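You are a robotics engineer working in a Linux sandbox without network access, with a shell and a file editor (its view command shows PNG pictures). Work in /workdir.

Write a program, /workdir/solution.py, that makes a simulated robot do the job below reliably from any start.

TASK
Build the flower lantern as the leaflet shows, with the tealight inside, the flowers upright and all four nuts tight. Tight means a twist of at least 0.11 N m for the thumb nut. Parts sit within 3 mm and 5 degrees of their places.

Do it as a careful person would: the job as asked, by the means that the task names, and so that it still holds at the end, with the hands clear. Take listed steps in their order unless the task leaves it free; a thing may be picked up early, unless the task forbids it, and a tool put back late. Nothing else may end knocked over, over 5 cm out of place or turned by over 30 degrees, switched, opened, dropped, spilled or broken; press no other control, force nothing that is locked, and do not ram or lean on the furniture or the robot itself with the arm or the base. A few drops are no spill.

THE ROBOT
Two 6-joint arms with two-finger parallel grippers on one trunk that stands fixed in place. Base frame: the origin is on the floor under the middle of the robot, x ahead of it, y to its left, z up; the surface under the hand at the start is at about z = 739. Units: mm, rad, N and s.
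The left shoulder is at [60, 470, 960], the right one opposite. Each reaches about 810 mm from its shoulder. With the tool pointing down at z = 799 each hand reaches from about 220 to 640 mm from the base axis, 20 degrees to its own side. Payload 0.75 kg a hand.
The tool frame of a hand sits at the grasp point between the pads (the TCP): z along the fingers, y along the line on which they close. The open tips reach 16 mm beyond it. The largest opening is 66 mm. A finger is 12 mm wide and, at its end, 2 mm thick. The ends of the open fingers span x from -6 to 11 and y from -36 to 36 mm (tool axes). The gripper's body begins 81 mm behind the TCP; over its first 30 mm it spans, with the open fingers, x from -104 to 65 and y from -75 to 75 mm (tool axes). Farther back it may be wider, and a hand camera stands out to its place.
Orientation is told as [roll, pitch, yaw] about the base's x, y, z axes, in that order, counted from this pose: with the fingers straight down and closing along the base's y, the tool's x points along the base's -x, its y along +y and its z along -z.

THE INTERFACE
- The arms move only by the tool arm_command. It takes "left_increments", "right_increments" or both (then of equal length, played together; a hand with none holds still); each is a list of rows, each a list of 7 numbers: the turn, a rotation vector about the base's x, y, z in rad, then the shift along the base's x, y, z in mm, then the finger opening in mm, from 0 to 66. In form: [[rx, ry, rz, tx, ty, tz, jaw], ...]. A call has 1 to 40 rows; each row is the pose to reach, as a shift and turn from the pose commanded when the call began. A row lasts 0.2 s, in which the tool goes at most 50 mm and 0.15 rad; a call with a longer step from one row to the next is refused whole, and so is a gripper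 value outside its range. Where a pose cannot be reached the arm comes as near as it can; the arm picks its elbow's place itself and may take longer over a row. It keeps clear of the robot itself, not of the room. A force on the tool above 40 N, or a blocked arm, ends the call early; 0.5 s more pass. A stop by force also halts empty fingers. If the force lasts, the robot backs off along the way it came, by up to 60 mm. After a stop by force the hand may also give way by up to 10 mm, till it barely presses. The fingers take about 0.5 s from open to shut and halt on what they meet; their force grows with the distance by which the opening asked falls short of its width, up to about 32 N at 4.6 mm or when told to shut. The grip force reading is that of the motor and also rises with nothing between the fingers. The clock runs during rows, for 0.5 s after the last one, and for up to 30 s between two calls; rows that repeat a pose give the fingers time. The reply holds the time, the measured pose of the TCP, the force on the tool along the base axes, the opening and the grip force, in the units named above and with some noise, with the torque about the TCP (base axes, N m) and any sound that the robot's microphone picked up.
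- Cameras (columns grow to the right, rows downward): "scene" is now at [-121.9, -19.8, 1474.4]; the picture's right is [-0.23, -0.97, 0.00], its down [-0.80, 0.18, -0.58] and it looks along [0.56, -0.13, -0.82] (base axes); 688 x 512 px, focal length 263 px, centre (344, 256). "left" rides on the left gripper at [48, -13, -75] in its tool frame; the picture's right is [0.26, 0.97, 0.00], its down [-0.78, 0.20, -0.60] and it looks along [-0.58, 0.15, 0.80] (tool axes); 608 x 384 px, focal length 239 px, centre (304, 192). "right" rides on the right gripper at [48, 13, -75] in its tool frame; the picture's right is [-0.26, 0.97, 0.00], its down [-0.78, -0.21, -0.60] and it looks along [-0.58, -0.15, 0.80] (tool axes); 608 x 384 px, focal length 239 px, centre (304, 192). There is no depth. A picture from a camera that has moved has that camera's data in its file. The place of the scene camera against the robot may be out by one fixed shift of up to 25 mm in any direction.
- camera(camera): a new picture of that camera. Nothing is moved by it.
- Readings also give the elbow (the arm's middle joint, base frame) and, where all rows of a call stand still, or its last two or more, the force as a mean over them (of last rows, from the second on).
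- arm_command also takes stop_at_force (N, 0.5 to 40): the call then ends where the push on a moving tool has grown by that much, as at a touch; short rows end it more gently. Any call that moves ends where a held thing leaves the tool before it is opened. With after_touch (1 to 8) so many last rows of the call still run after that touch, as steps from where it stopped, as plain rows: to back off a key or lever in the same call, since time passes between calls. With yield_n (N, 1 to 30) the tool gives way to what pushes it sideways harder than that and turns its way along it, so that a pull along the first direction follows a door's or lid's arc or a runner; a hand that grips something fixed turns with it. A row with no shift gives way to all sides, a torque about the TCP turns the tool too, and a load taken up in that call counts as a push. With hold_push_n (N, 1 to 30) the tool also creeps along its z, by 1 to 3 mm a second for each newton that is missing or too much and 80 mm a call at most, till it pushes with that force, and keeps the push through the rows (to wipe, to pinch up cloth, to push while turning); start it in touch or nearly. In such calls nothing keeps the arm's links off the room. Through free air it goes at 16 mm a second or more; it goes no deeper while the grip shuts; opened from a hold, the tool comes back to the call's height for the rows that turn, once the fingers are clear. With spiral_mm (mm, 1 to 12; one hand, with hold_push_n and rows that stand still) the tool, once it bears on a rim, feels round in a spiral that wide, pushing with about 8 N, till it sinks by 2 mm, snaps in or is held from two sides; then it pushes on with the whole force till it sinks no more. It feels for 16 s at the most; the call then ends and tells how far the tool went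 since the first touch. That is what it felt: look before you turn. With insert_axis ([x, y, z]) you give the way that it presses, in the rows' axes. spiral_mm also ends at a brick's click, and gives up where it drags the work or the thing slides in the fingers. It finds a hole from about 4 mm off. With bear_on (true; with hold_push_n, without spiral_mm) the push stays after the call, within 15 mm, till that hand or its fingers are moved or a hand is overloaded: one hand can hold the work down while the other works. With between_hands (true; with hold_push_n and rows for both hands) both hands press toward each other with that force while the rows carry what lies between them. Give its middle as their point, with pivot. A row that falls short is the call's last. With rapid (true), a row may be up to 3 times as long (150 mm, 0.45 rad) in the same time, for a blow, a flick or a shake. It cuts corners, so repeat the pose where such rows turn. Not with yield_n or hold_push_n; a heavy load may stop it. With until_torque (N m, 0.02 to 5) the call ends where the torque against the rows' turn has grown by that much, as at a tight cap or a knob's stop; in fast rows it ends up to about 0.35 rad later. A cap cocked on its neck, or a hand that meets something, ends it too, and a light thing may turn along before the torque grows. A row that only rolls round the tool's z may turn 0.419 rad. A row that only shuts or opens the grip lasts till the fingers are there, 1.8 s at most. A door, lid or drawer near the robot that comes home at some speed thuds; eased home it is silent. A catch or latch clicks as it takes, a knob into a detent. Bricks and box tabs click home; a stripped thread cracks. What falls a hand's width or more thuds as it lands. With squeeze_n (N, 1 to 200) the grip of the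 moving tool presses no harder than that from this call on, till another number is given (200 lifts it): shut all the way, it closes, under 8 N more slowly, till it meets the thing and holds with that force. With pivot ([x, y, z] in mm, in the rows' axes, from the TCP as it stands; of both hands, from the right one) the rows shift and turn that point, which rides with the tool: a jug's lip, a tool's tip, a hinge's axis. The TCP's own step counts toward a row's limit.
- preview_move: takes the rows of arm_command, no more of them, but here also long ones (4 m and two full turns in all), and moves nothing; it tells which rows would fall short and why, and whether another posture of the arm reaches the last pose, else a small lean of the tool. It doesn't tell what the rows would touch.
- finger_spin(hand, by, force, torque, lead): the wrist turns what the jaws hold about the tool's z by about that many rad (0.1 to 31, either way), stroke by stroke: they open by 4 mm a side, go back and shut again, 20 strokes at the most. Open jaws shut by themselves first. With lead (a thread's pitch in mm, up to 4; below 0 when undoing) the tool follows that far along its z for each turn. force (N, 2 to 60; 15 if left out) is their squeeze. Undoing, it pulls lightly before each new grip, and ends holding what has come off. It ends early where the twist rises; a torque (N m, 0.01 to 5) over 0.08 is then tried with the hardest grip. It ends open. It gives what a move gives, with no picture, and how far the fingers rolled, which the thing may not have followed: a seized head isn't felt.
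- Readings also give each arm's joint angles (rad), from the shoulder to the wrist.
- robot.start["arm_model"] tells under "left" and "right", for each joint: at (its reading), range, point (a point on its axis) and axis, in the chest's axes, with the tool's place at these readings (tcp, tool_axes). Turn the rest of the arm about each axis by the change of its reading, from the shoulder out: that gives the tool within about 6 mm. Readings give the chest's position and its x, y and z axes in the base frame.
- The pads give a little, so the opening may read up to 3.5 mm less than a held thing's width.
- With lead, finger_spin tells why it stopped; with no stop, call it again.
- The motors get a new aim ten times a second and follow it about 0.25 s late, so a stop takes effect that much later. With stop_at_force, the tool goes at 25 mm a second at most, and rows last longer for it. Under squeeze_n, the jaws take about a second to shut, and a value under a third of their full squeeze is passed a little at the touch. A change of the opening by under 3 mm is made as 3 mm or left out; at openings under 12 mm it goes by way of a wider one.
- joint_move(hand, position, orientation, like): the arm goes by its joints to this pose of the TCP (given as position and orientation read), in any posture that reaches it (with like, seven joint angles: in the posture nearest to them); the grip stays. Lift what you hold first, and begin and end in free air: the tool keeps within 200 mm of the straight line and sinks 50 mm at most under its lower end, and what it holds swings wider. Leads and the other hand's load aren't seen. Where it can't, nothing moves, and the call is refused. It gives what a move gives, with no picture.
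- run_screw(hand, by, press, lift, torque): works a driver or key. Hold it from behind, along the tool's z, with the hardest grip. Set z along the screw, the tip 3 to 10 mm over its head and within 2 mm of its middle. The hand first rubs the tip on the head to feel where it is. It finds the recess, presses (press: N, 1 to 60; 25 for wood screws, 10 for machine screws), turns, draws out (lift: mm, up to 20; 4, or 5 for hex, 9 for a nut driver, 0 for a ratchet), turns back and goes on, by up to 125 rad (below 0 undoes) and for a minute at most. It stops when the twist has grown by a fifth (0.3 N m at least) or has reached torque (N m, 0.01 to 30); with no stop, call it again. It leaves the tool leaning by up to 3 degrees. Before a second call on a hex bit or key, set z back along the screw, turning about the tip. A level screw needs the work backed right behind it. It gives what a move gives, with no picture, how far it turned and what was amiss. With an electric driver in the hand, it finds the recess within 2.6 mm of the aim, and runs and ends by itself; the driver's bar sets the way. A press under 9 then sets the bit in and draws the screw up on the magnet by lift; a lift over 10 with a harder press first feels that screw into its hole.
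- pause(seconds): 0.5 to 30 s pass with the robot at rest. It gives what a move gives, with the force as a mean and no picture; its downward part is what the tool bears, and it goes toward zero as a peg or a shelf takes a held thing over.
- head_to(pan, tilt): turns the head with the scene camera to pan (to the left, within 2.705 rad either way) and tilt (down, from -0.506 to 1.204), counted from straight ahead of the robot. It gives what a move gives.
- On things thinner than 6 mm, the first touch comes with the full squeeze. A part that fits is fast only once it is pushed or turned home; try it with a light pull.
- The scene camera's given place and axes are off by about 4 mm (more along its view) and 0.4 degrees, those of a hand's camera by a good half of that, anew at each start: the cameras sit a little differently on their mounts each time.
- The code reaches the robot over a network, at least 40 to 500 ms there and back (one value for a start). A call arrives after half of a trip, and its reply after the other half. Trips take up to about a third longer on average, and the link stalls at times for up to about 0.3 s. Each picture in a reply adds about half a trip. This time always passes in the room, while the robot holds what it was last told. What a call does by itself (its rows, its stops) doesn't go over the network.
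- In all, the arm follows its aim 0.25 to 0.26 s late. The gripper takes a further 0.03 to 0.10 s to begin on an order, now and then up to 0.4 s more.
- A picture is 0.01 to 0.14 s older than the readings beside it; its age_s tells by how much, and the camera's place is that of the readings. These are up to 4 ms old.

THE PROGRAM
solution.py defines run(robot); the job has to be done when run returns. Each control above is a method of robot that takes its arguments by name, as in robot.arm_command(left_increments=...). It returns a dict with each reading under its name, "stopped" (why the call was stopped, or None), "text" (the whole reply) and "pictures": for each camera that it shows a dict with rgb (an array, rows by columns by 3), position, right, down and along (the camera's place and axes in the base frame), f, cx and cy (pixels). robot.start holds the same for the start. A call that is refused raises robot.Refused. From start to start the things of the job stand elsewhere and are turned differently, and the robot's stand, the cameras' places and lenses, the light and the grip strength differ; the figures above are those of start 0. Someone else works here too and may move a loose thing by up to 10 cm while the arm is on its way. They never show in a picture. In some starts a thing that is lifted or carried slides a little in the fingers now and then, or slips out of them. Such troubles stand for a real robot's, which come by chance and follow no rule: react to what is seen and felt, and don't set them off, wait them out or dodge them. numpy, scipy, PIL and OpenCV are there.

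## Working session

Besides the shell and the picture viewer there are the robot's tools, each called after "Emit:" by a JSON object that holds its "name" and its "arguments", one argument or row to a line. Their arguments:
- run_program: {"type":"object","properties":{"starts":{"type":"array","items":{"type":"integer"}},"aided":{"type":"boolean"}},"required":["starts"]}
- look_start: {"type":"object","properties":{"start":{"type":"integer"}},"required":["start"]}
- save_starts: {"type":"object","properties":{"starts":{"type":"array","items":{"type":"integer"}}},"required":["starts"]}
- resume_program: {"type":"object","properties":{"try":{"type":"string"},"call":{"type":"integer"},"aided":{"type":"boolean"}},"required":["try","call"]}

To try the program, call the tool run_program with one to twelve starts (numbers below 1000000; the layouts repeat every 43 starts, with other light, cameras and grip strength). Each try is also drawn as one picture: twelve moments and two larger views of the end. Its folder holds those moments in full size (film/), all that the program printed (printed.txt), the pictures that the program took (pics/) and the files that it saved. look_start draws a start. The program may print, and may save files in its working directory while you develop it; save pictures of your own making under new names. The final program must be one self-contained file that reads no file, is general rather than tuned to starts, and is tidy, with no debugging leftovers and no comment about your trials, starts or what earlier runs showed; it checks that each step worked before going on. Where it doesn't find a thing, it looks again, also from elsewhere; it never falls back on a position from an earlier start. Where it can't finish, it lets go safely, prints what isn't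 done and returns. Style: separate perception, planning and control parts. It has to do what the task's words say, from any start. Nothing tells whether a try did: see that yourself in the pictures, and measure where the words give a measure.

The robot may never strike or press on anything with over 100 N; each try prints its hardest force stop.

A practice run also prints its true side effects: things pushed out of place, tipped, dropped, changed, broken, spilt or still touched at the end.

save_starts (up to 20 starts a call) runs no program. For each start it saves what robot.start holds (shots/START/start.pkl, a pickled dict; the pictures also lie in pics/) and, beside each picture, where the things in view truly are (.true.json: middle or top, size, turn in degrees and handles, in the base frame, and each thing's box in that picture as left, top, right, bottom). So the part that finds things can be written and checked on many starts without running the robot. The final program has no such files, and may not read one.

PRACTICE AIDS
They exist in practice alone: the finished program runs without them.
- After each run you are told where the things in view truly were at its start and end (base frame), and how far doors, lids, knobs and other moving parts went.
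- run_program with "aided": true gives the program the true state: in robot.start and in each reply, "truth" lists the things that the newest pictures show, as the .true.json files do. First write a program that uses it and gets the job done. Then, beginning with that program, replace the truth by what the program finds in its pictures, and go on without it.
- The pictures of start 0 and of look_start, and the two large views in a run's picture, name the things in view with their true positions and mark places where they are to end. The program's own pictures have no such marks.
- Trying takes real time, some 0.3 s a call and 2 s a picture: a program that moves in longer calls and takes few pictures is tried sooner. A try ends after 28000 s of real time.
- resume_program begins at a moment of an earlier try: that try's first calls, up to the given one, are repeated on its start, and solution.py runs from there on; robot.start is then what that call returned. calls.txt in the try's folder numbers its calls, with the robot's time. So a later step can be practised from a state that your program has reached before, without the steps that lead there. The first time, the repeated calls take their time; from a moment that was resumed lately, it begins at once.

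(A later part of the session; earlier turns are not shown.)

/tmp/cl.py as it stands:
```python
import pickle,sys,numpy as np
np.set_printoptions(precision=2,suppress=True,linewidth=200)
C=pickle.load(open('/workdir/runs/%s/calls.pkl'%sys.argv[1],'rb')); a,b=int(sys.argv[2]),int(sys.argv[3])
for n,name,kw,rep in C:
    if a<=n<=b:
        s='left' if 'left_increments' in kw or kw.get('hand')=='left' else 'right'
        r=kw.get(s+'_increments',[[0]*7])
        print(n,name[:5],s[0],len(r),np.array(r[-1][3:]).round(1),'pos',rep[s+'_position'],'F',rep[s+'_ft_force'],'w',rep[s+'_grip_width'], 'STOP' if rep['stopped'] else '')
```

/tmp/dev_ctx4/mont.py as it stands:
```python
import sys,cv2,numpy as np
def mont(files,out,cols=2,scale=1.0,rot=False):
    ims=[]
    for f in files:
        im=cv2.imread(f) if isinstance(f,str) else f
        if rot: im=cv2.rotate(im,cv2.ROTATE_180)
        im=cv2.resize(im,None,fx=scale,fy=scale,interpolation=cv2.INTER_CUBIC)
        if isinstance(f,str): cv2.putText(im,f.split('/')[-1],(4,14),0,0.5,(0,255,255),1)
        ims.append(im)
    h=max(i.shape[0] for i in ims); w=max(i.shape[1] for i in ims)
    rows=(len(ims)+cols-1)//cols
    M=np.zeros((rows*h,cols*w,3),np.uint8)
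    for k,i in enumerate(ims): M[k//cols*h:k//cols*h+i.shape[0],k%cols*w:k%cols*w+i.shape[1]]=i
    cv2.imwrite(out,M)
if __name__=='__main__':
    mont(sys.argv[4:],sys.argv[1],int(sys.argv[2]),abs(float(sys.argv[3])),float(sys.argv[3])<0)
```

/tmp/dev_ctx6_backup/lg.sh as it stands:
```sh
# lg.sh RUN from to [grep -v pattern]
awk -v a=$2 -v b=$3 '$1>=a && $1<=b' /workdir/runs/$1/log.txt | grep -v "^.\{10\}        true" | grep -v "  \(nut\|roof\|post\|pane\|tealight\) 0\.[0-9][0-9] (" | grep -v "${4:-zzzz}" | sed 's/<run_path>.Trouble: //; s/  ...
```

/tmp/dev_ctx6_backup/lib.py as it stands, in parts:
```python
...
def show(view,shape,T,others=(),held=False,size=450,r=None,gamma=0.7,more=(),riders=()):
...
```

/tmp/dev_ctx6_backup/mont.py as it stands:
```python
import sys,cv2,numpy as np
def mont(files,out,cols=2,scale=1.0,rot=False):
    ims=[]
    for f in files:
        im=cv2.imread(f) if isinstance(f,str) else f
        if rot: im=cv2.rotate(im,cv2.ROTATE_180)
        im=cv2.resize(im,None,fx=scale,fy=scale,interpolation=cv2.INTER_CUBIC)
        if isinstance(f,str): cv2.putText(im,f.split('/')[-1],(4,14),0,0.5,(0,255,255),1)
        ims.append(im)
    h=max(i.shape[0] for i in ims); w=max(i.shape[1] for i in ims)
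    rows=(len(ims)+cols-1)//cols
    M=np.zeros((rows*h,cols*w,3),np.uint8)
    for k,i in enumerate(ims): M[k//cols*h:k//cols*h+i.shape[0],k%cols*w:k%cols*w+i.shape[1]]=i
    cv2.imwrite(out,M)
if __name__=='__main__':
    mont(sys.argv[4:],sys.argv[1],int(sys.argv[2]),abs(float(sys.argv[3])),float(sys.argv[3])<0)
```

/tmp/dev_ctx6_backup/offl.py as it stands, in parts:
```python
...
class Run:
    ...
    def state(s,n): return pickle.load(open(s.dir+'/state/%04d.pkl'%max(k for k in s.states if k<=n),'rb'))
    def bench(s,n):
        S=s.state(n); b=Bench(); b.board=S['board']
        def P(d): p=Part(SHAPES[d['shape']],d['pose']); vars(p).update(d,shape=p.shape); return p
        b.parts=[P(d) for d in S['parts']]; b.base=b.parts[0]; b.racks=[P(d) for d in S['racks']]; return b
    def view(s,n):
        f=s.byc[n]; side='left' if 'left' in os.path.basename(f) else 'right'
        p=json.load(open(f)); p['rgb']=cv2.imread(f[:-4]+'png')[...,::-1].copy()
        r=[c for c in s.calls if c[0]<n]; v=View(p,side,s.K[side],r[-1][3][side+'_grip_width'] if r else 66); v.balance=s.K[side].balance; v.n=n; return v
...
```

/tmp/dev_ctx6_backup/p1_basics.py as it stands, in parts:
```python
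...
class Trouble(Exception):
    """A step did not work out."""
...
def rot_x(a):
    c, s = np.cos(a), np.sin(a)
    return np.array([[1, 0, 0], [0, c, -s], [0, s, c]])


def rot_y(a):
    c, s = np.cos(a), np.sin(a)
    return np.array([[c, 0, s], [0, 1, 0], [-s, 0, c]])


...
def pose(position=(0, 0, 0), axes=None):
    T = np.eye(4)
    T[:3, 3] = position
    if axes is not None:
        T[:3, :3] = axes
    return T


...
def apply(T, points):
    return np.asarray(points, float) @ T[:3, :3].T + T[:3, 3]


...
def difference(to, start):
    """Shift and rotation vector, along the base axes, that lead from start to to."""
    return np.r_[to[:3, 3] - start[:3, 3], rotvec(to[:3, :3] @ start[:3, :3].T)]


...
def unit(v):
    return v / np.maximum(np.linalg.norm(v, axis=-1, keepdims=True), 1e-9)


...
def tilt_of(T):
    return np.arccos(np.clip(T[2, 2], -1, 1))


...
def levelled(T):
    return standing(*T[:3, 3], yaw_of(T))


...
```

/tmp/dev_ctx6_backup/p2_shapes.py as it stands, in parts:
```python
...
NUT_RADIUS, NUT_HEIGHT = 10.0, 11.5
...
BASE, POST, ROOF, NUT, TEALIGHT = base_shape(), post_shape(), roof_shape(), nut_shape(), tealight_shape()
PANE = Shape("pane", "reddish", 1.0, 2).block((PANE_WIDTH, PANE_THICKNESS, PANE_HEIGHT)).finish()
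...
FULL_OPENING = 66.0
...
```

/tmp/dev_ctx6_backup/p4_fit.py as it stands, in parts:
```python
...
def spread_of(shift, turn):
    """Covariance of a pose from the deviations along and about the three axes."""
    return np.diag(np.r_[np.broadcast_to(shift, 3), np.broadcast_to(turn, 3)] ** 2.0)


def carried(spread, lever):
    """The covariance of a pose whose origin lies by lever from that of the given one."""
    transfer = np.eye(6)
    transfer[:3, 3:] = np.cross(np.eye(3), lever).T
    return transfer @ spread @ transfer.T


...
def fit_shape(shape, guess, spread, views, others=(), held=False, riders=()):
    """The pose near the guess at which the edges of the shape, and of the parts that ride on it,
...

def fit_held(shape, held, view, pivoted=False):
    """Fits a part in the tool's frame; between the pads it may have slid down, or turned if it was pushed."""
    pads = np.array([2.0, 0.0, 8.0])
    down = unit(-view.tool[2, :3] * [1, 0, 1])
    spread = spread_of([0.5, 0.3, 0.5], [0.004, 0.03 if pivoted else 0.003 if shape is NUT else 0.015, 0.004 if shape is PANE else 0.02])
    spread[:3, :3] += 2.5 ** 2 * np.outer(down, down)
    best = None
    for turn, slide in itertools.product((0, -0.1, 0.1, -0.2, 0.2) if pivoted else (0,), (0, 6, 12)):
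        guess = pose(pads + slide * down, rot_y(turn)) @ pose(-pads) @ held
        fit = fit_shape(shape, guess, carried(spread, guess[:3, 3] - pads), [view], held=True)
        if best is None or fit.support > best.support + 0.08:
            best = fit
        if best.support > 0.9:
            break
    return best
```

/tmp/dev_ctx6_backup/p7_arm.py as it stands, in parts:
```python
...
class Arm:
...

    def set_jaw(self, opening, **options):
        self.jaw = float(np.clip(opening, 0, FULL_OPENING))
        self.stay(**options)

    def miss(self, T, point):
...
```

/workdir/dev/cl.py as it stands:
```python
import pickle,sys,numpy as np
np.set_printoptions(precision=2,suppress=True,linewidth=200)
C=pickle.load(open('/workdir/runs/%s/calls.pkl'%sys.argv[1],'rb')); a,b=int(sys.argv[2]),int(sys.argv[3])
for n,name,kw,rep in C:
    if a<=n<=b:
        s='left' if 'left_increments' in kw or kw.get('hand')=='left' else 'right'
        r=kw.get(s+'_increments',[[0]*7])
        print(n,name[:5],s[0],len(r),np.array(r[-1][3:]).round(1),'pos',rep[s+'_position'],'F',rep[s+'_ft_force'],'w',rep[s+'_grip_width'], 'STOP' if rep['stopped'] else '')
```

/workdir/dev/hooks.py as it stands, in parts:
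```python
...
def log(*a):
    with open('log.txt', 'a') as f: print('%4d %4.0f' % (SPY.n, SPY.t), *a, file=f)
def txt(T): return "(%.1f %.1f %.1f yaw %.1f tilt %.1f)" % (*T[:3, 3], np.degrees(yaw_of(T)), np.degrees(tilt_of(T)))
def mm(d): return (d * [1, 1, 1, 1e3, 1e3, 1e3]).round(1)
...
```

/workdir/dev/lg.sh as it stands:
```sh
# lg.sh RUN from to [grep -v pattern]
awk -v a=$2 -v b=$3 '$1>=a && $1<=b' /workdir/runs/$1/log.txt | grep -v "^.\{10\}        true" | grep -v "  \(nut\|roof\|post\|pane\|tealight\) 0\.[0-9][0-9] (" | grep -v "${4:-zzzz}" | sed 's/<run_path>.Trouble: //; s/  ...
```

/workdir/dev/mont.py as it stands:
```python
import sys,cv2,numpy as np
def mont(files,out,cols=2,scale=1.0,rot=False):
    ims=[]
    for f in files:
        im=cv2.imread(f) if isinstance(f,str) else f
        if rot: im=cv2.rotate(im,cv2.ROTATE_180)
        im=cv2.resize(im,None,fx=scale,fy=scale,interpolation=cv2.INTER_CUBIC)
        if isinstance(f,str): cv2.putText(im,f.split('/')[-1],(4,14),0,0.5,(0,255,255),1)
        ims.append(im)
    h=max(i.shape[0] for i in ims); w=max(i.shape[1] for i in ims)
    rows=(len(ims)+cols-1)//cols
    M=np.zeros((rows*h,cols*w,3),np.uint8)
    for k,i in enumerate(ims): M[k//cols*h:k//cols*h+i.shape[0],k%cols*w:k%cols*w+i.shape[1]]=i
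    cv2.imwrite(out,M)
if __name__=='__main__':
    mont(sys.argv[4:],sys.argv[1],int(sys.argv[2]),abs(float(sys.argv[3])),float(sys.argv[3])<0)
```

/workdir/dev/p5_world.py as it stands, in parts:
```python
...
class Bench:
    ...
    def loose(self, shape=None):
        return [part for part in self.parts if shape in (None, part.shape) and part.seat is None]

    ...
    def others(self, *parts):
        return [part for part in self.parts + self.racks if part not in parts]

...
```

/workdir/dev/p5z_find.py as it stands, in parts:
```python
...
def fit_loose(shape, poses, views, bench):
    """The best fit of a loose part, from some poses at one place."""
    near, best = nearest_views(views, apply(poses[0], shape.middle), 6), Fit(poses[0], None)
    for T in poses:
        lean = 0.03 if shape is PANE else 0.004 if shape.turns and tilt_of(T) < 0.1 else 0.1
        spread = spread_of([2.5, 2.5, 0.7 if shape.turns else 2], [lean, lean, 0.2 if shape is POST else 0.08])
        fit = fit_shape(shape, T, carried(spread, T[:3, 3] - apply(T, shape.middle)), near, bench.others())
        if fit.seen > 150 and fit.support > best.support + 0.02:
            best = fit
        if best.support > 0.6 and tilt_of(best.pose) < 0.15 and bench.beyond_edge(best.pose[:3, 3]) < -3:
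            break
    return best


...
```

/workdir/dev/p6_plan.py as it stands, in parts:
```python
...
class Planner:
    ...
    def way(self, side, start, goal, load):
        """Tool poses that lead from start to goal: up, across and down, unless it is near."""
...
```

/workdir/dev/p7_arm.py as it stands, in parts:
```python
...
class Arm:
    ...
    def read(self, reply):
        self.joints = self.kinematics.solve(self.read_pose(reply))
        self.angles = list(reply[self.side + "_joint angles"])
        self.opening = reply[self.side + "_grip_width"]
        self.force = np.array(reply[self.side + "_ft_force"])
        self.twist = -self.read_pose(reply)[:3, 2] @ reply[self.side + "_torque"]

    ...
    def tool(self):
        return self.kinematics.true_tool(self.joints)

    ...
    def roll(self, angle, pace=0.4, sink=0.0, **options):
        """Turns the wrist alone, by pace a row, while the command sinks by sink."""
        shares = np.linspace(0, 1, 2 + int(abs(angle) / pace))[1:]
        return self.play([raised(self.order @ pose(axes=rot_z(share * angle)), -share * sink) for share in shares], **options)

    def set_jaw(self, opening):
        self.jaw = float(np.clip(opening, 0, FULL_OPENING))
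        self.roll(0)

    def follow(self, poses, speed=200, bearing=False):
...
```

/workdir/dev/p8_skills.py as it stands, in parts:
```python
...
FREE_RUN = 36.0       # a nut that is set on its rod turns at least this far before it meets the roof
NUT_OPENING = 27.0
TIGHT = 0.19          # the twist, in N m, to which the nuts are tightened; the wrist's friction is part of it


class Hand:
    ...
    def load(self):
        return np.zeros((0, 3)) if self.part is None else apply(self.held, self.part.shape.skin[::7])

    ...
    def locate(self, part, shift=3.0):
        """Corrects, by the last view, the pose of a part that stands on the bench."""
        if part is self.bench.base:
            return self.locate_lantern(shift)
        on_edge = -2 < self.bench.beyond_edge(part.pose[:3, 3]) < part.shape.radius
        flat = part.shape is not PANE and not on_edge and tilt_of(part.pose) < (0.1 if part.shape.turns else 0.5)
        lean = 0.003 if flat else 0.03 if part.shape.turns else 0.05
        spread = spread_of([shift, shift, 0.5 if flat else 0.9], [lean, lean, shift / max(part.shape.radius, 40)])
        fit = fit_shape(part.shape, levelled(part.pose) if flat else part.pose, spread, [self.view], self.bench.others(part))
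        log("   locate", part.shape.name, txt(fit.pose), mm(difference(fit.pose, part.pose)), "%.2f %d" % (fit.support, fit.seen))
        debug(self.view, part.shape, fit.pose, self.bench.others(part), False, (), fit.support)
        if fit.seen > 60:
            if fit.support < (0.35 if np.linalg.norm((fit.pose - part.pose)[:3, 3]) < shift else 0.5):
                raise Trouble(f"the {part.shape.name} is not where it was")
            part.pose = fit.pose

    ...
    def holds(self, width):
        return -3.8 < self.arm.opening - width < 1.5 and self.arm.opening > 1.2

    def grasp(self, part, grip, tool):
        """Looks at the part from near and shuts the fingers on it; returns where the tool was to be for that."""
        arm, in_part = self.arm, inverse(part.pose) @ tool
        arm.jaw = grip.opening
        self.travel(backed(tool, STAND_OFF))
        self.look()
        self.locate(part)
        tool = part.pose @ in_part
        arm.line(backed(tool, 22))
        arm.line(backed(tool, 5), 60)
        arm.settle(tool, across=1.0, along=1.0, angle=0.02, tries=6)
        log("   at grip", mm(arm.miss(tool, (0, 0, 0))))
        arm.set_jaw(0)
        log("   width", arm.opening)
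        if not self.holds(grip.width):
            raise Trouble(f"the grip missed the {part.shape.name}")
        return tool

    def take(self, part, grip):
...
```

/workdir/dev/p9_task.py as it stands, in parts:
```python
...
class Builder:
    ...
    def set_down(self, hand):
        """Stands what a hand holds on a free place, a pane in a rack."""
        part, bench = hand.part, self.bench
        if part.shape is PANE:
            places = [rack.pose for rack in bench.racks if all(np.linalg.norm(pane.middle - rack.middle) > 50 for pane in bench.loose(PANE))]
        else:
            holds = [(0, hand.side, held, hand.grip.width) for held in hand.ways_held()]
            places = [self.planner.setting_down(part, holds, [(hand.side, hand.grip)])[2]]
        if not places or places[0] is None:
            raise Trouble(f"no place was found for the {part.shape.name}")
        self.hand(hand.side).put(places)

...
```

```bash
cd /workdir
for n in 45 46 50 51 53 54 63 67 72 77 86 109; do echo -n "$n: "; grep -h "width" runs/033_start$n/log.txt | awk '{printf "%s ", $4}'; echo; done; python3 - <<'E'
import pickle
for n in (45,46,50,51,53,54,63,67,72,77,86,109):
    C=pickle.load(open('/workdir/runs/033_start%d/calls.pkl'%n,'rb'))
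    o=[]
    for c,name,kw,rep in C:
        for s in ('left','right'):
            r=kw.get(s+'_increments')
            if r and len(r)==1 and r[0][6]==0 and not any(r[0][:6]) and 32<rep[s+'_grip_width']<40: o.append((c,s[0],rep[s+'_grip_width'],rep[s+'_grasp_force']))
    print(n,o)
E
```

```text
45: 3.9 35.7 35.7 17.1 17.1 17.4 17.4 17.1 17.4 3.0 3.0 3.0 3.0 30.3 18.3 17.1 17.1 18.3 
46: 35.5 35.5 17.2 17.2 17.2 17.2 2.7 2.7 2.7 2.7 30.0 16.8 16.8 17.9 17.9 17.2 17.9 
50: 35.6 17.2 17.4 17.2 17.2 30.4 17.2 3.0 3.0 3.0 3.0 30.4 18.2 17.2 17.2 17.2 18.0 
51: 18.0 4.0 34.3 33.9 33.7 33.4 33.4 
53: 3.9 33.6 33.0 33.0 33.0 
54: 17.0 17.0 4.1 35.5 35.5 16.8 17.3 17.3 17.3 17.3 17.3 17.0 2.9 2.9 2.9 2.9 30.7 16.8 17.0 16.8 17.0 
63: 18.0 3.6 35.2 17.2 17.2 17.2 17.2 2.8 2.8 2.8 2.8 30.4 16.8 16.8 16.8 18.0 17.2 
67: 18.2 4.0 3.8 35.4 35.4 17.1 17.3 17.3 17.1 17.1 2.9 2.9 2.9 2.9 30.2 17.1 18.2 17.0 17.9 
72: 30.6 18.3 4.0 35.2 17.2 17.2 17.2 17.2 17.2 17.6 18.3 17.2 2.9 2.9 2.9 2.9 30.1 29.9 17.2 
77: 29.9 18.4 4.0 17.3 34.2 33.5 33.5 33.1 33.1 
86: 35.3 34.9 17.3 17.3 17.3 17.3 17.3 2.9 2.9 3.2 
109: 3.8 35.3 35.3 17.1 17.1 17.1 17.1 2.7 2.7 2.7 2.7 30.0 17.1 18.2 18.2 17.1 17.9 
45 [(149, 'r', 35.7, 26.1), (168, 'r', 35.7, 25.6)]
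46 [(73, 'l', 35.5, 32.9), (90, 'l', 35.5, 32.9)]
50 [(68, 'l', 35.6, 23.3)]
51 [(169, 'l', 34.3, 30.5), (186, 'l', 33.9, 32.3), (252, 'l', 33.7, 32.9), (318, 'l', 33.4, 32.8), (384, 'l', 33.4, 32.9)]
53 [(93, 'l', 33.6, 33.4), (160, 'l', 33.0, 32.5), (226, 'l', 33.0, 33.0), (292, 'l', 33.0, 32.8)]
54 [(190, 'l', 35.5, 32.5), (211, 'r', 35.5, 33.1)]
63 [(107, 'l', 35.2, 33.0)]
67 [(178, 'l', 35.4, 32.5), (200, 'l', 35.4, 33.0)]
72 [(133, 'l', 35.2, 27.8)]
77 [(200, 'l', 34.2, 30.3), (217, 'l', 33.5, 32.9), (288, 'l', 33.5, 33.3), (354, 'l', 33.1, 33.0), (423, 'l', 33.1, 32.6)]
86 [(68, 'r', 35.3, 31.9), (86, 'r', 34.9, 32.2)]
109 [(100, 'r', 35.3, 32.8), (117, 'r', 35.3, 33.4)]
```

```bash
cd /workdir; python3 - <<'E'
import pickle,re,collections
C=pickle.load(open('/workdir/runs/033_start53/calls.pkl','rb'))
for c,name,kw,rep in C:
    if c in (93,160): print(rep['text'][-700:]); print('--')
import glob
S=collections.Counter()
for f in glob.glob('/workdir/runs/033_start*/calls.pkl'):
    for c,name,kw,rep in pickle.load(open(f,'rb')):
        for k in rep:
            if 'sound' in k: S[(f[22:26],str(rep[k])[:60])]+=1
print(S)
E
python3 - <<'E'
import json,glob
for n in (8,10,34,2,3,7,20):
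    for f in sorted(glob.glob('/workdir/shots/%d/pics/*scene*.true.json'%n)):
        d=json.load(open(f)); d=d if isinstance(d,list) else sum([v for v in d.values() if isinstance(v,list)],[])
        print(n,[(t.get('size')) for t in d if 'tealight' in t['name']])
E
```

```text
_torque: [0.17, 0.13, 0.0]
left_grip_width: 33.6
left_grasp_force: 33.4
left_joint angles: [0.965, 0.707, 0.0, 1.484, -0.056, 0.942, 0.449]
left_elbow: [197.1, 273.0, 1150.0]
right_position: [258.0, -440.6, 1002.7]
right_orientation: [0.0, -0.005, 0.0]
right_ft_force: [1.1, -0.1, 0.5]
right_mean force: [0.73, 0.3, -0.23]
right_torque: [0.02, -0.01, -0.03]
right_grip_width: 66.0
right_grasp_force: 0.0
right_joint angles: [0.148, -0.518, 0.0, 2.248, 0.0, 1.407, 0.148]
right_elbow: [-36.1, -483.9, 1250.0]
left joints allow a turn about the tool's z of: [3.491, -2.618]
chest position: [0.0, -0.1, 959.8]
chest axes: [[1.0, 0.0, 0.0], [0.0, 1.0, 0.0], [0.0, 0.0, 1.0]]
head pan, tilt: [0.22, 1.011]
--
0.06, -0.11, -0.03]
left_grip_width: 33.0
left_grasp_force: 32.5
left_joint angles: [0.97, 0.67, 0.0, 1.562, -0.07, 0.827, 0.192]
left_elbow: [192.1, 277.8, 1158.1]
right_position: [265.8, -441.6, 1004.7]
right_orientation: [-0.026, -0.019, -0.016]
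right_ft_force: [2.6, 0.3, -0.5]
right_mean force: [2.05, 0.16, -0.39]
right_torque: [-0.02, -0.03, -0.03]
right_grip_width: 66.0
right_grasp_force: 0.1
right_joint angles: [0.164, -0.499, 0.0, 2.229, -0.03, 1.398, 0.183]
right_elbow: [-30.0, -485.0, 1251.8]
left joints allow a turn about the tool's z of: [3.142, -2.793]
chest position: [0.0, -0.1, 959.8]
chest axes: [[1.0, 0.0, 0.0], [0.0, 1.0, 0.0], [0.0, 0.0, 1.0]]
head pan, tilt: [0.22, 1.011]
--
Counter()
8 [[38.0, 38.0, 37.0]]
10 [[38.0, 38.0, 37.0]]
34 [[38.0, 38.0, 37.0]]
2 [[38.0, 38.0, 37.0]]
3 [[38.0, 38.0, 37.0]]
7 [[38.0, 38.0, 37.0]]
20 [[38.0, 38.0, 37.0]]
```

```bash
cd /workdir; W=120 bash dev/lg.sh 033_start53 88 94;  W=120 bash dev/lg.sh 033_start51 163 187; python3 dev/cl.py 033_start53 88 96
```

```text
 88 145 locate tealight (340.3 73.8 749.7 yaw 0.0 tilt 0.1) [0.5 -0.1 -0.6 -1.8 6 0.2] 0.98 285
 92 150 at grip [-0.4 -0.2 0.3 6.2 10 -5.5]
 93 151 width 33.6
 93 151 TROUBLE the grip missed the tealight ['work', 'step', 'step', 'take', 'grasp']
 163 309 lantern (406.5 68.3 747.5 yaw -12.5 tilt 0.2) [-0.4 -0.6 -0.1 1.6 2.2 0.6] 0.89 1550
 163 309 sites 33.3 [(407, 68), (407, 68), (407, -172), (407, -172), (407, -172)]
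 163 309 SHIFT tealight (614.0 183.9 750.0 yaw 0.0 tilt 0.8) -> (534.0 190.2 748.7 yaw 0.6 tilt 0.0) left 20 2.7
 165 316 locate tealight (613.6 184.2 749.3 yaw 0.0 tilt 0.1) [-0.4 0.3 -0.6 1.3 13.8 0 ] 0.91 338
 168 321 at grip [-0.7 0.3 -0.9 4.5 -1 0.3]
 169 322 width 34.3
 170 322 gripped [-0.8 0.4 1.4 -4.3 -9.8 0.8] 0.67 225
 172 325 held [-0.2 0.1 0.6 1.3 4.5 21.1] 0.70 231
 174 328 held [-0.3 0 0.5 8.9 -25.1 0.1] 0.71 234
 176 332 put -1.5 [-4.9 3.3 3.4]
 180 337 locate tealight (533.4 189.5 747.6 yaw -29.5 tilt 0.2) [-1 -0.2 -1.1 -2.1 -1.8 0 ] 0.96 330
 180 337 sites 30.1 [(407, 68), (407, 68), (407, -172), (407, -172), (407, -172)]
 180 337 BUILD tealight (533.4 189.5 747.6 yaw -29.5 tilt 0.2) seat 0 left 5
 182 342 locate tealight (533.2 189.6 747.0 yaw -29.5 tilt 0.0) [-0.2 0.1 -0.6 1.7 1.7 0 ] 0.98 303
 185 346 at grip [-0.5 0.4 0.4 0.1 -4.4 -0.2]
 186 348 width 33.9
 186 348 TROUBLE the grip missed the tealight ['work', 'step', 'step', 'take', 'grasp']
89 arm_c l 4 [  2.3   1.4 -24.2  56. ] pos [346.0, 76.0, 798.9] F [-0.4, -2.0, 1.9] w 55.8 
90 arm_c l 4 [ -2.8  -1.9 -17.1  56. ] pos [342.5, 76.8, 780.0] F [-2.5, 2.9, 0.9] w 55.8 
91 arm_c l 1 [ 2.2 -2.5 -3.3 56. ] pos [342.3, 75.7, 776.3] F [-2.0, 3.2, 1.5] w 55.8 
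92 arm_c l 1 [ 1.6 -0.6  0.1 56. ] pos [344.4, 75.2, 776.4] F [-0.7, 2.6, 1.1] w 55.8 
93 arm_c l 1 [0. 0. 0. 0.] pos [344.6, 75.0, 776.3] F [-1.0, 2.2, 4.2] w 33.6 
94 arm_c l 1 [ 0.8 -0.6  4.7  0. ] pos [344.6, 74.9, 776.3] F [0.7, -1.8, 3.3] w 33.0 
95 arm_c l 1 [ 0.  0.  0. 44.] pos [344.8, 74.7, 776.3] F [-1.8, 2.4, 0.1] w 44.1 
96 arm_c l 14 [  1.4   1.8 145.9  44. ] pos [347.0, 76.0, 904.6] F [-0.4, 0.5, -3.9] w 44.1 
```

```bash
cd /workdir; cat > /tmp/e1.py <<'E'
from dev.sub import sub
sub('p7_arm.py','''    def set_jaw(self, opening):
        self.jaw = float(np.clip(opening, 0, FULL_OPENING))
        self.roll(0)
''','''    def set_jaw(self, opening, **options):
        self.jaw = float(np.clip(opening, 0, FULL_OPENING))
        self.roll(0, **options)
''')
P='p8_skills.py'
sub(P,'''        arm.set_jaw(0)
        log("   width", arm.opening)
        if not self.holds(grip.width):
            raise Trouble(f"the grip missed the {part.shape.name}")
        return tool
''','''        self.shut_on(part.shape, grip.width)
        return tool
''')
sub(P,'''        return -3.8 < self.arm.opening - width < 1.5 and self.arm.opening > 1.2
''','''        return -max(3.8, 0.15 * width) < self.arm.opening - width < 1.5 and self.arm.opening > 1.2

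    def shut_on(self, shape, width):
        self.arm.set_jaw(0, squeeze_n=GENTLE_SQUEEZE if shape is TEALIGHT else FULL_SQUEEZE)
        log("   width", self.arm.opening)
        if not self.holds(width):
            raise Trouble(f"the grip missed the {shape.name}")
''')
sub(P,'''        arm.set_jaw(0)
        if not self.holds(2 * NUT_RADIUS):
            raise Trouble("the grip missed the nut")
''','''        self.shut_on(NUT, 2 * NUT_RADIUS)
''')
sub(P,'''NUT_OPENING = 27.0
''','''NUT_OPENING = 27.0
GENTLE_SQUEEZE, FULL_SQUEEZE = 12.0, 200.0  # in N; the tealight's shell is thin
''')
E
python3 -c "exec(open('/tmp/e1.py').read())"; W=135 bash dev/lg.sh 033_start86 330 665 | grep -v "lantern.*0\.[0-4][0-9] [0-9]*$" | tail -50; cat runs/033_start86/watch.txt | tail -5
```

```text
 412 543 held [-0 0.1 0.1 -2.3 -0.1 -1 ] 0.87 380
 412 543 lantern (323.5 -29.8 747.8 yaw 6.8 tilt 0.1) [-0.2 0.4 0.3 0.8 0.9 -2 ] 0.66 2402
 413 546 above [0.3 0.6 -0 3.5 2.7 -1.5] [0.7 1 1.3] [0.44 1.6 -8.2 -0.51 4.62 0.02]
 414 547 in -5.2 [1.2 2.6 2.6]
 415 547 held [0.3 0.1 -0 -1 3 2.2] 0.85 382
 415 547 straight 0.004 -5.2
 418 553 down [-0.2 -0.9 -1.1 -0.7 -3.5 6.7] [1.8 1.9 2.4]
 419 555 seat 1.2 [2 2.2 11.9]
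 423 559 lantern (324.0 -29.4 747.5 yaw 6.7 tilt 0.0) [0.5 0.4 -0.3 1.7 -0.6 -1.9] 0.67 3192
 423 559 at seat pane 0 [-0.3 0.3 1.1 1.2 -1.8 -4.5] 0.88 415
 423 559 sites 3.2 [(324, -29), (324, -29), (324, -29)]
 423 559 BUILD pane (445.5 -293.5 748.0 yaw 0.5 tilt 2.1) seat 2 right 0
 425 564 locate pane (446.8 -293.8 748.2 yaw -5.6 tilt 2.8) [1.3 -0.3 0.2 -8.3 49.2 -106 ] 0.38 409
 430 570 at grip [0.6 0.7 0.7 5.9 -7.9 1.7]
 431 571 width 3.2
 432 571 gripped [-0.6 -0.3 0.3 1.3 1.2 -54.9] 0.37 216
 434 572 held [-0.2 0.1 0.7 -1.8 -3.5 51.5] 0.33 289
 434 572 TROUBLE the pane isn't seen between the fingers ['work', 'step', 'step', 'take', 'feel_held']
 493 652 lantern (323.9 -28.9 747.8 yaw 6.7 tilt 0.1) [-0.1 0.6 0.3 -1.8 0.9 0.7] 0.85 8850
 495 662 held [-1.1 0.2 -0.2 -2.6 -19.3 52.8] 0.59 285
 495 662 lantern (323.8 -29.1 748.5 yaw 6.6 tilt 0.2) [-0.1 -0.3 0.7 1.6 1.6 -2.3] 0.63 1970
 498 665 held [-1.3 0.1 -0.7 -0.1 -20.6 -0.8] 0.56 274
 498 665 lantern (323.6 -29.4 748.5 yaw 6.6 tilt 0.2) [-0.2 -0.2 0 -0.9 -0.2 0.7] 0.63 1978
 502 669 above [0.4 -0.6 0.9 1.7 0.7 1.6] [-2.8 -4.9 -1.7] [-0.48 3.68 -3.79 -1.45 3.72 -0.99]
 503 670 in -1.1 [3 7.8 14.3]
 506 673 held [0.6 -0 -1.3 1.5 12 -2.6] 0.57 276
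 506 673 lantern (321.5 -32.3 748.4 yaw 9.0 tilt 0.1) [-2 -2.9 -0.1 1 -0.9 41.7] 0.63 1954
 508 676 above [0.3 0.3 -0.3 -4.3 -0.5 -1 ] [3.5 10 0.6] [-1.26 4.96 -5.61 -1.39 5.16 0.28]
 509 678 in -0.9 [0.4 4.9 13.1]
 512 681 held [-0.3 0.3 -1.4 -2.9 -3.4 -2.6] 0.54 275
 512 681 lantern (319.5 -36.1 748.1 yaw 12.0 tilt 0.1) [-2 -3.8 -0.3 -0.6 -1.1 51.6] 0.62 1997
 514 684 above [-0.2 -0.4 -0.5 -2.2 0.3 -2.2] [3.5 10.2 0.8] [-1.8 5.18 -1.02 -1.83 4.58 1.77]
 515 686 in 0.0 [-1.3 -0.2 11 ]
 518 688 held [0.1 -0.4 -0.3 6.4 1.2 -0.2] 0.52 273
 518 688 TROUBLE the lantern is not where it was ['work', 'step', 'step', 'go_on_with', 'build', 'feed', 'hover', 'locate_lantern']
 577 769 lantern (315.5 -42.3 747.7 yaw 16.2 tilt 0.1) [-3.9 -6.2 -0.5 -0.9 -1.2 72.8] 0.82 10407
 579 779 held [-0.1 0.3 0.4 -5.6 -3.1 0.8] 0.57 272
 579 779 lantern (315.4 -42.8 747.9 yaw 16.2 tilt 0.1) [-0.2 -0.5 0.2 1.4 1.9 0.8] 0.61 1870
 582 782 held [0.1 0.4 -2.5 -4.2 5.6 -2.5] 0.52 275
 582 782 lantern (315.9 -42.8 747.8 yaw 16.2 tilt 0.0) [0.5 0 -0.1 -0 -1.1 0.7] 0.60 2020
 586 786 above [-0.4 0.6 2.2 -1.1 2.2 3.3] [-0.9 4.4 5.9] [-3.1 1.49 0.79 0.14 3.82 -0.37]
 587 787 in -1.4 [0.4 5.4 12.3]
 590 790 held [-0.3 -0.7 -1.7 7.9 -3 8 ] 0.32 267
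 590 790 TROUBLE the pane isn't seen between the fingers ['work', 'step', 'step', 'go_on_with', 'build', 'feed', 'hover', 'feel_held']
 649 870 lantern (315.5 -43.2 747.8 yaw 16.6 tilt 0.1) [-0.4 -0.4 -0 1.2 1.6 6.8] 0.82 10086
 651 883 held [-1.2 -0.5 -0.8 5.3 -20.1 10.2] 0.37 264
 651 883 lantern (315.7 -43.1 747.6 yaw 16.5 tilt 0.0) [0.1 0.1 -0.2 -1 -1.6 -2.3] 0.60 1903
 654 886 held [-0.9 -0.1 -0.2 2.9 -7.5 -1.1] 0.34 259
 654 886 TROUBLE the pane isn't seen between the fingers ['work', 'step', 'step', 'go_on_with', 'build', 'feed', 'hover', 'feel_held']
 661 896 held [-0.1 1 4.4 -6.9 -5.5 -0.2] 0.25 269
588 789 post@45 0.0 0
588 789 post@-45 0.0 0
588 789 pane@90 -1.0 0
588 789 post@-135 0.0 0
588 789 pane@0 0.0 0
```

```bash
cd /workdir; cat dev/dm.py; ls runs/033_start86/dbg | grep pane | awk -F_ '$1>=400 && $1<=510' | tr '\n' ' '; python3 dev/dm.py 033_start86 410 506 pane
```

```text
# dm.py RUN first last [name] : montage of debug crops
import sys,glob; sys.path.insert(0,'/workdir/dev')
from mont import mont
r,a,b=sys.argv[1],int(sys.argv[2]),int(sys.argv[3]); n=sys.argv[4] if len(sys.argv)>4 else ''
F=[f for f in sorted(glob.glob('/workdir/runs/%s/dbg/*%s*.jpg'%(r,n))) if a<=int(f.split('/')[-1][:4])<=b]
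import cv2
mont([cv2.imread(f) for f in F[:20]],'/tmp/m.png',min(5,len(F))); print(len(F))
0404_pane.jpg 0412_pane.jpg 0415_pane.jpg 0425_pane.jpg 0434_pane.jpg 0495_pane.jpg 0498_pane.jpg 0506_pane.jpg 7
```

View /tmp/m.png

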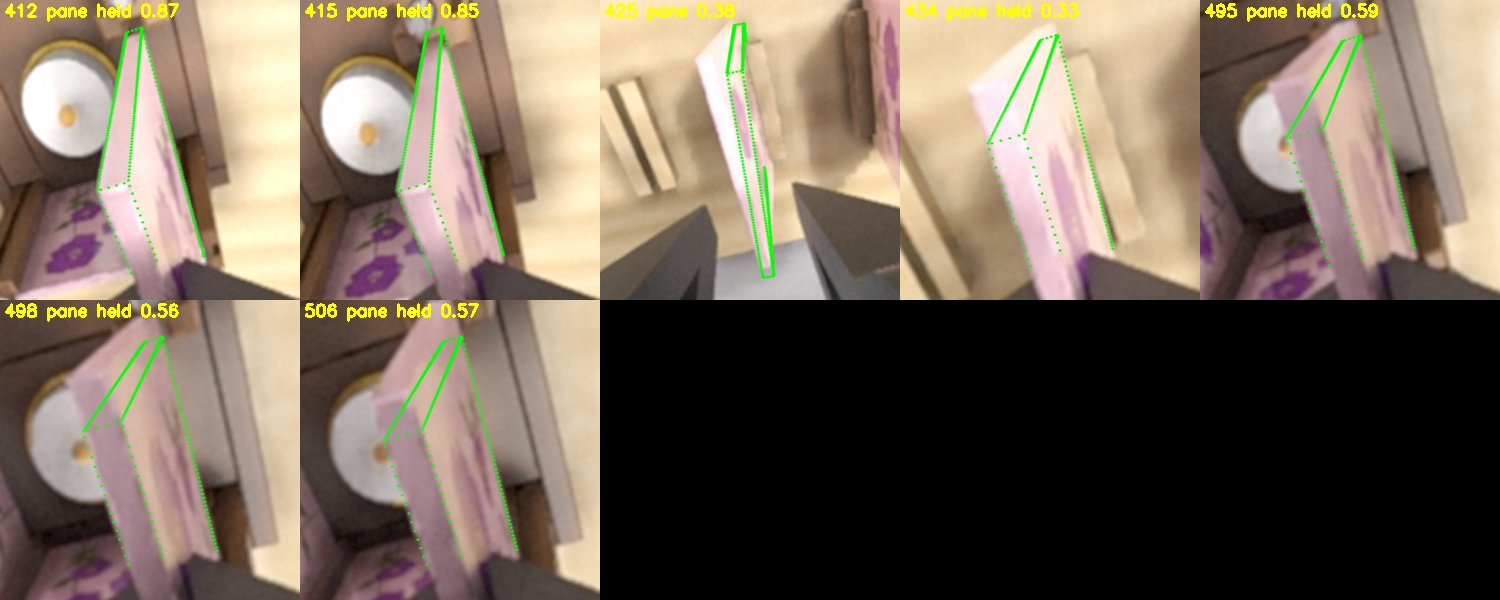

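```bash
cd /workdir; grep -h "   true\|BUILD pane\|locate pane" runs/033_start86/log.txt | awk '$1>=340 && $1<=500' | grep -v "809.0" | cut -c1-130; grep "pane 0.00" runs/033_start86/log.txt | head -8
```

```text
 342  454 BUILD pane (446.2 -406.5 747.6 yaw 0.2 tilt 1.3) seat 3 right 5
 345  463    locate pane (445.3 -404.6 746.8 yaw 0.3 tilt 4.9) [-0.9  1.9 -0.8 61.5  9.4  1.1] 0.69 444
 345  463         true [445.0, -409.0, 793.0] 0.0 4 mine-true [ 0.7  0.8 -3.8]
 352  469         true [443.0, -408.0, 817.0] 0.0 4 mine-true [ 1.4  0.9 -3.9]
 354  473         true [364.0, -25.0, 929.0] 96.0 0 mine-true [-1.   0.8 -2.7]
 357  477         true [363.0, -27.0, 905.0] 96.0 0 mine-true [-0.3  0.4 -2.5]
 361  481         true [362.0, -26.0, 893.0] 96.0 1 mine-true [-0.3  0.5 -2.1]
 369  492 BUILD pane (445.6 -350.2 748.0 yaw 0.3 tilt 1.5) seat 0 right 10
 371  498    locate pane (445.3 -348.8 747.3 yaw 0.4 tilt 4.9) [-0.3  1.5 -0.7 58.8  7.6  1.6] 0.75 470
 371  498         true [445.0, -353.0, 793.0] 0.0 5 mine-true [ 0.5  0.6 -3.3]
 379  505         true [445.0, -353.0, 817.0] 0.0 5 mine-true [ 0.3  0.8 -2. ]
 381  508         true [320.0, 10.0, 927.0] 7.0 0 mine-true [-2.   0.  -0.4]
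 384  511         true [320.0, 10.0, 906.0] 7.0 1 mine-true [-1.6  0.9 -0.5]
 392  520         true [320.0, 8.0, 900.0] 7.0 1 mine-true [-2.7  0.7 -0.8]
 398  527         true [320.0, 9.0, 902.0] 7.0 2 mine-true [-1.   0.1 -0.5]
 404  535         true [321.0, 8.0, 899.0] 7.0 1 mine-true [-1.7  0.6 -0.4]
 412  543         true [321.0, 10.0, 905.0] 7.0 1 mine-true [-1.7  0.3 -0.5]
 415  547         true [319.0, 10.0, 892.0] 6.0 1 mine-true [-1.4  0.6 -0.8]
 423  559 BUILD pane (445.5 -293.5 748.0 yaw 0.5 tilt 2.1) seat 2 right 0
 425  564    locate pane (446.8 -293.8 748.2 yaw -5.6 tilt 2.8) [   1.3   -0.3    0.2   -8.3   49.2 -106. ] 0.38 409
 425  564         true [445.0, -297.0, 793.0] 0.0 5 mine-true [ 3.5  2.  -2.4]
 434  572         true [445.0, -294.0, 818.0] -5.0 1 mine-true [ 4.6  0.5 -2.8]
 495  662         true [284.0, -39.0, 925.0] 93.0 2 mine-true [-1.1  3.8 -0.1]
 498  665         true [286.0, -38.0, 904.0] 96.0 1 mine-true [-1.6  4.9 -0.6]
  62   81    pane 0.00 (445.1 -238.8 790.6 yaw 0.4 tilt 2.3) 0.67 1825
  62   81    pane 0.00 (612.5 -205.4 789.0 yaw 77.3 tilt 2.1) 0.32 1998
  62   81    pane 0.00 (607.9 -300.2 791.3 yaw 91.9 tilt 4.4) 0.38 1426
  62   81    pane 0.00 (608.5 -320.2 791.0 yaw 89.5 tilt 3.1) 0.35 1456
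  62   81    pane 0.00 (445.5 -351.3 790.5 yaw 0.3 tilt 1.5) 0.60 1706
  62   81    pane 0.00 (446.2 -407.5 790.1 yaw 0.2 tilt 1.3) 0.62 1449
  62   81    pane 0.00 (445.2 -295.0 790.4 yaw 0.5 tilt 2.1) 0.61 1814
  62   81    pane 0.00 (468.5 -241.0 790.6 yaw 0.9 tilt 1.0) 0.35 1802
```

```bash
cd /workdir; export OMP_NUM_THREADS=1 OPENBLAS_NUM_THREADS=1; cat > /tmp/e1.py <<'E'
from dev.sub import sub
sub('p4_fit.py','''def fit_held(shape, held, view, pivoted=False):
    """Fits a part in the tool's frame; between the pads it may have slid down, or turned if it was pushed."""
    pads = np.array([2.0, 0.0, 8.0])
    down = unit(-view.tool[2, :3] * [1, 0, 1])
    spread = spread_of([0.5, 0.3, 0.5], [0.004, 0.03 if pivoted else 0.003 if shape is NUT else 0.015, 0.004 if shape is PANE else 0.02])
    spread[:3, :3] += 2.5 ** 2 * np.outer(down, down)
    best = None
    for turn, slide in itertools.product((0, -0.1, 0.1, -0.2, 0.2) if pivoted else (0,), (0, 6, 12)):
        guess = pose(pads + slide * down, rot_y(turn)) @ pose(-pads) @ held
        fit = fit_shape(shape, guess, carried(spread, guess[:3, 3] - pads), [view], held=True)
        if best is None or fit.support > best.support + 0.08:
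            best = fit
        if best.support > 0.9:
            break
    return best
''','''def fit_racked(guess, shift, views, others):
    """Fits a pane that stands on its edge in a rack, where it may lean either way."""
    own = np.kron(np.eye(2), levelled(guess)[:3, :3])
    spread = own @ spread_of([shift, shift / 2, 0.7], [0.025, 0.003, 0.015]) @ own.T
    guesses = [levelled(guess) @ pose(axes=rot_x(lean)) for lean in (0.075, -0.075, 0)]
    return max((fit_shape(PANE, T, spread, views, others) for T in guesses), key=lambda fit: fit.support)


def fit_held(shape, held, view, pivoted=False):
    """Fits a part in the tool's frame; between the pads it may have slid down, or turned if it was pushed.
    Where that doesn't explain the view, the part is looked for farther off."""
    pads = np.array([2.0, 0.0, 8.0])
    down = unit(-view.tool[2, :3] * [1, 0, 1])

    def search(best, spread, margin, *offsets):
        for turn, aside, slide in itertools.product(*offsets):
            guess = pose(pads + slide * down + [aside, 0, 0], rot_y(turn)) @ pose(-pads) @ held
            fit = fit_shape(shape, guess, carried(spread, guess[:3, 3] - pads), [view], held=True)
            if best is None or fit.support > best.support + margin:
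                best = fit
            if best.support > 0.9:
                break
        return best

    spread = spread_of([0.5, 0.3, 0.5], [0.004, 0.03 if pivoted else 0.003 if shape is NUT else 0.015, 0.004 if shape is PANE else 0.02])
    spread[:3, :3] += 2.5 ** 2 * np.outer(down, down)
    near = search(None, spread, 0.08, (0, -0.1, 0.1, -0.2, 0.2) if pivoted else (0,), (0,), (0, 6, 12))
    if near.support > (0.72 if shape is PANE else 0.55) or shape is NUT:
        return near
    far = search(None, spread + spread_of([2.5, 0, 1.5], [0, 0.035, 0]), 0.02, (0, -0.1, 0.1), (0, -7, 7), (0, 9, -7))
    return far if far.support > near.support + 0.12 else near
''')
sub('p8_skills.py','''        flat = part.shape is not PANE and not on_edge and tilt_of(part.pose) < (0.1 if part.shape.turns else 0.5)
''','''        flat = not on_edge and tilt_of(part.pose) < (0.1 if part.shape.turns else 0.5)
''')
sub('p8_skills.py','''        fit = fit_shape(part.shape, levelled(part.pose) if flat else part.pose, spread, [self.view], self.bench.others(part))
''','''        if part.shape is PANE:
            fit = fit_racked(part.pose, shift, [self.view], self.bench.others(part))
        else:
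            fit = fit_shape(part.shape, levelled(part.pose) if flat else part.pose, spread, [self.view], self.bench.others(part))
''')
sub('p5z_find.py','''    for T in poses:
        lean = 0.03 if shape is PANE else 0.004 if shape.turns and tilt_of(T) < 0.1 else 0.1
        spread = spread_of([2.5, 2.5, 0.7 if shape.turns else 2], [lean, lean, 0.2 if shape is POST else 0.08])
        fit = fit_shape(shape, T, carried(spread, T[:3, 3] - apply(T, shape.middle)), near, bench.others())
''','''    for T in poses:
        lean = 0.03 if shape is PANE else 0.004 if shape.turns and tilt_of(T) < 0.1 else 0.1
        spread = spread_of([2.5, 2.5, 0.7 if shape.turns else 2], [lean, lean, 0.2 if shape is POST else 0.08])
        fit = fit_shape(shape, T, carried(spread, T[:3, 3] - apply(T, shape.middle)), near, bench.others())
        if shape is PANE and fit.support > 0.45:
            fit = max(fit, fit_racked(fit.pose, 2.0, near, bench.others()), key=lambda fit: fit.support)
''')
E
python3 -c "exec(open('/tmp/e1.py').read())"; cat > /tmp/v.py <<'E'
exec(open('/workdir/dev/offl.py').read())
import re
for s in (86,45,50,63,109,72):
    R=Run('033_start%d'%s)
    for l in open(R.dir+'/log.txt'):
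        if 'locate pane' in l:
            n=int(l.split()[0]); v=R.view(n); b=R.bench(n); c=np.array([float(x) for x in re.search(r'\((\S+) (\S+) (\S+)',l).groups()])
            p=min(b.loose(PANE),key=lambda p:np.linalg.norm(p.pose[:3,3]-c)); f=fit_racked(p.pose,3,[v],b.others(p))
            print(s,n,'old',l.split()[-2],re.search(r'\(.*?\)',l).group(0),'new %.2f'%f.support,txt(f.pose))
R=Run('033_start86'); S=R.state(493); a=S['arms']['right']; ims=[]
for n in (434,495):
    v=R.view(n); t=time.time(); f=fit_held(PANE,a['held'],v); print(n,f.support,mm(difference(f.pose,a['held'])),time.time()-t); ims.append(show(v,PANE,f.pose,held=True,size=300))
cv2.imwrite('/tmp/m.png',np.hstack(ims))
E
python3 /tmp/v.py
```

```text
86 345 old 0.69 (445.3 -404.6 746.8 yaw 0.3 tilt 4.9) new 0.69 (445.78 -404.75 746.80 yaw 0.32 tilt 4.73)
86 371 old 0.75 (445.3 -348.8 747.3 yaw 0.4 tilt 4.9) new 0.75 (445.60 -348.89 747.29 yaw 0.44 tilt 4.76)
86 425 old 0.38 (446.8 -293.8 748.2 yaw -5.6 tilt 2.8) new 0.52 (445.37 -292.49 747.46 yaw 0.41 tilt 4.85)
45 357 old 0.87 (503.8 -303.1 747.9 yaw 0.4 tilt 3.1) new 0.87 (503.65 -303.08 748.04 yaw 0.37 tilt 3.12)
45 386 old 0.90 (503.2 -246.8 748.3 yaw 0.5 tilt 3.3) new 0.89 (503.06 -246.78 748.35 yaw 0.54 tilt 3.30)
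45 414 old 0.93 (503.0 -190.8 748.2 yaw 0.5 tilt 3.5) new 0.93 (502.81 -190.76 748.28 yaw 0.51 tilt 3.49)
45 439 old 0.94 (503.0 -134.6 747.8 yaw 0.5 tilt 3.7) new 0.93 (502.90 -134.56 747.73 yaw 0.46 tilt 3.74)
50 306 old 0.92 (494.1 -258.2 750.8 yaw -0.5 tilt 3.6) new 0.92 (493.49 -258.10 751.21 yaw -0.49 tilt 3.68)
50 340 old 0.93 (494.5 -202.7 750.6 yaw -0.4 tilt 3.9) new 0.92 (494.18 -202.64 750.87 yaw -0.39 tilt 3.93)
50 370 old 0.93 (494.8 -146.1 751.1 yaw -0.4 tilt 4.2) new 0.93 (494.71 -146.10 751.17 yaw -0.39 tilt 4.26)
50 400 old 0.95 (495.4 -90.3 750.9 yaw -0.4 tilt 4.6) new 0.94 (495.20 -90.22 751.15 yaw -0.45 tilt 4.59)
63 292 old 0.86 (499.3 -300.0 752.1 yaw 0.7 tilt 3.3) new 0.86 (499.36 -300.02 752.27 yaw 0.68 tilt 3.27)
63 325 old 0.86 (498.8 -243.7 752.7 yaw 0.8 tilt 3.6) new 0.86 (498.92 -243.74 752.69 yaw 0.77 tilt 3.55)
63 352 old 0.85 (498.3 -187.5 752.1 yaw 0.7 tilt 4.0) new 0.85 (498.41 -187.61 752.12 yaw 0.67 tilt 3.91)
63 385 old 0.89 (498.1 -131.4 751.7 yaw 0.7 tilt 4.3) new 0.89 (498.08 -131.46 751.76 yaw 0.72 tilt 4.32)
109 269 old 0.86 (438.8 -307.2 747.7 yaw -0.1 tilt 3.1) new 0.86 (438.95 -307.18 747.76 yaw -0.12 tilt 3.05)
109 297 old 0.86 (438.9 -251.0 748.1 yaw -0.0 tilt 3.3) new 0.86 (438.98 -251.09 748.07 yaw -0.01 tilt 3.27)
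109 322 old 0.86 (439.3 -194.9 747.9 yaw 0.0 tilt 3.4) new 0.85 (438.85 -194.75 748.27 yaw -0.03 tilt 3.41)
109 348 old 0.86 (439.2 -138.8 747.7 yaw -0.1 tilt 3.7) new 0.86 (439.23 -138.78 747.88 yaw -0.11 tilt 3.69)
72 363 old 0.81 (550.8 -206.1 750.8 yaw 0.2 tilt 4.5) new 0.81 (550.36 -205.96 751.12 yaw 0.20 tilt 4.56)
72 394 old 0.85 (550.0 -150.2 751.3 yaw 0.4 tilt 4.9) new 0.84 (549.69 -150.10 751.49 yaw 0.41 tilt 4.97)
72 423 old 0.87 (548.9 -94.1 751.7 yaw 0.3 tilt 5.0) new 0.87 (549.00 -94.11 751.70 yaw 0.32 tilt 4.98)
72 450 old 0.87 (548.1 -38.6 751.8 yaw 0.3 tilt 4.9) new 0.87 (547.79 -38.54 751.90 yaw 0.28 tilt 4.94)
434 0.4361332751193853 [ -10.41    0.32   -0.58   -2.39 -180.68    6.01] 0.6828014850616455
495 0.7781423868699724 [  2.14   0.25   0.21  -1.27 -77.77  27.99] 0.6733977794647217
```

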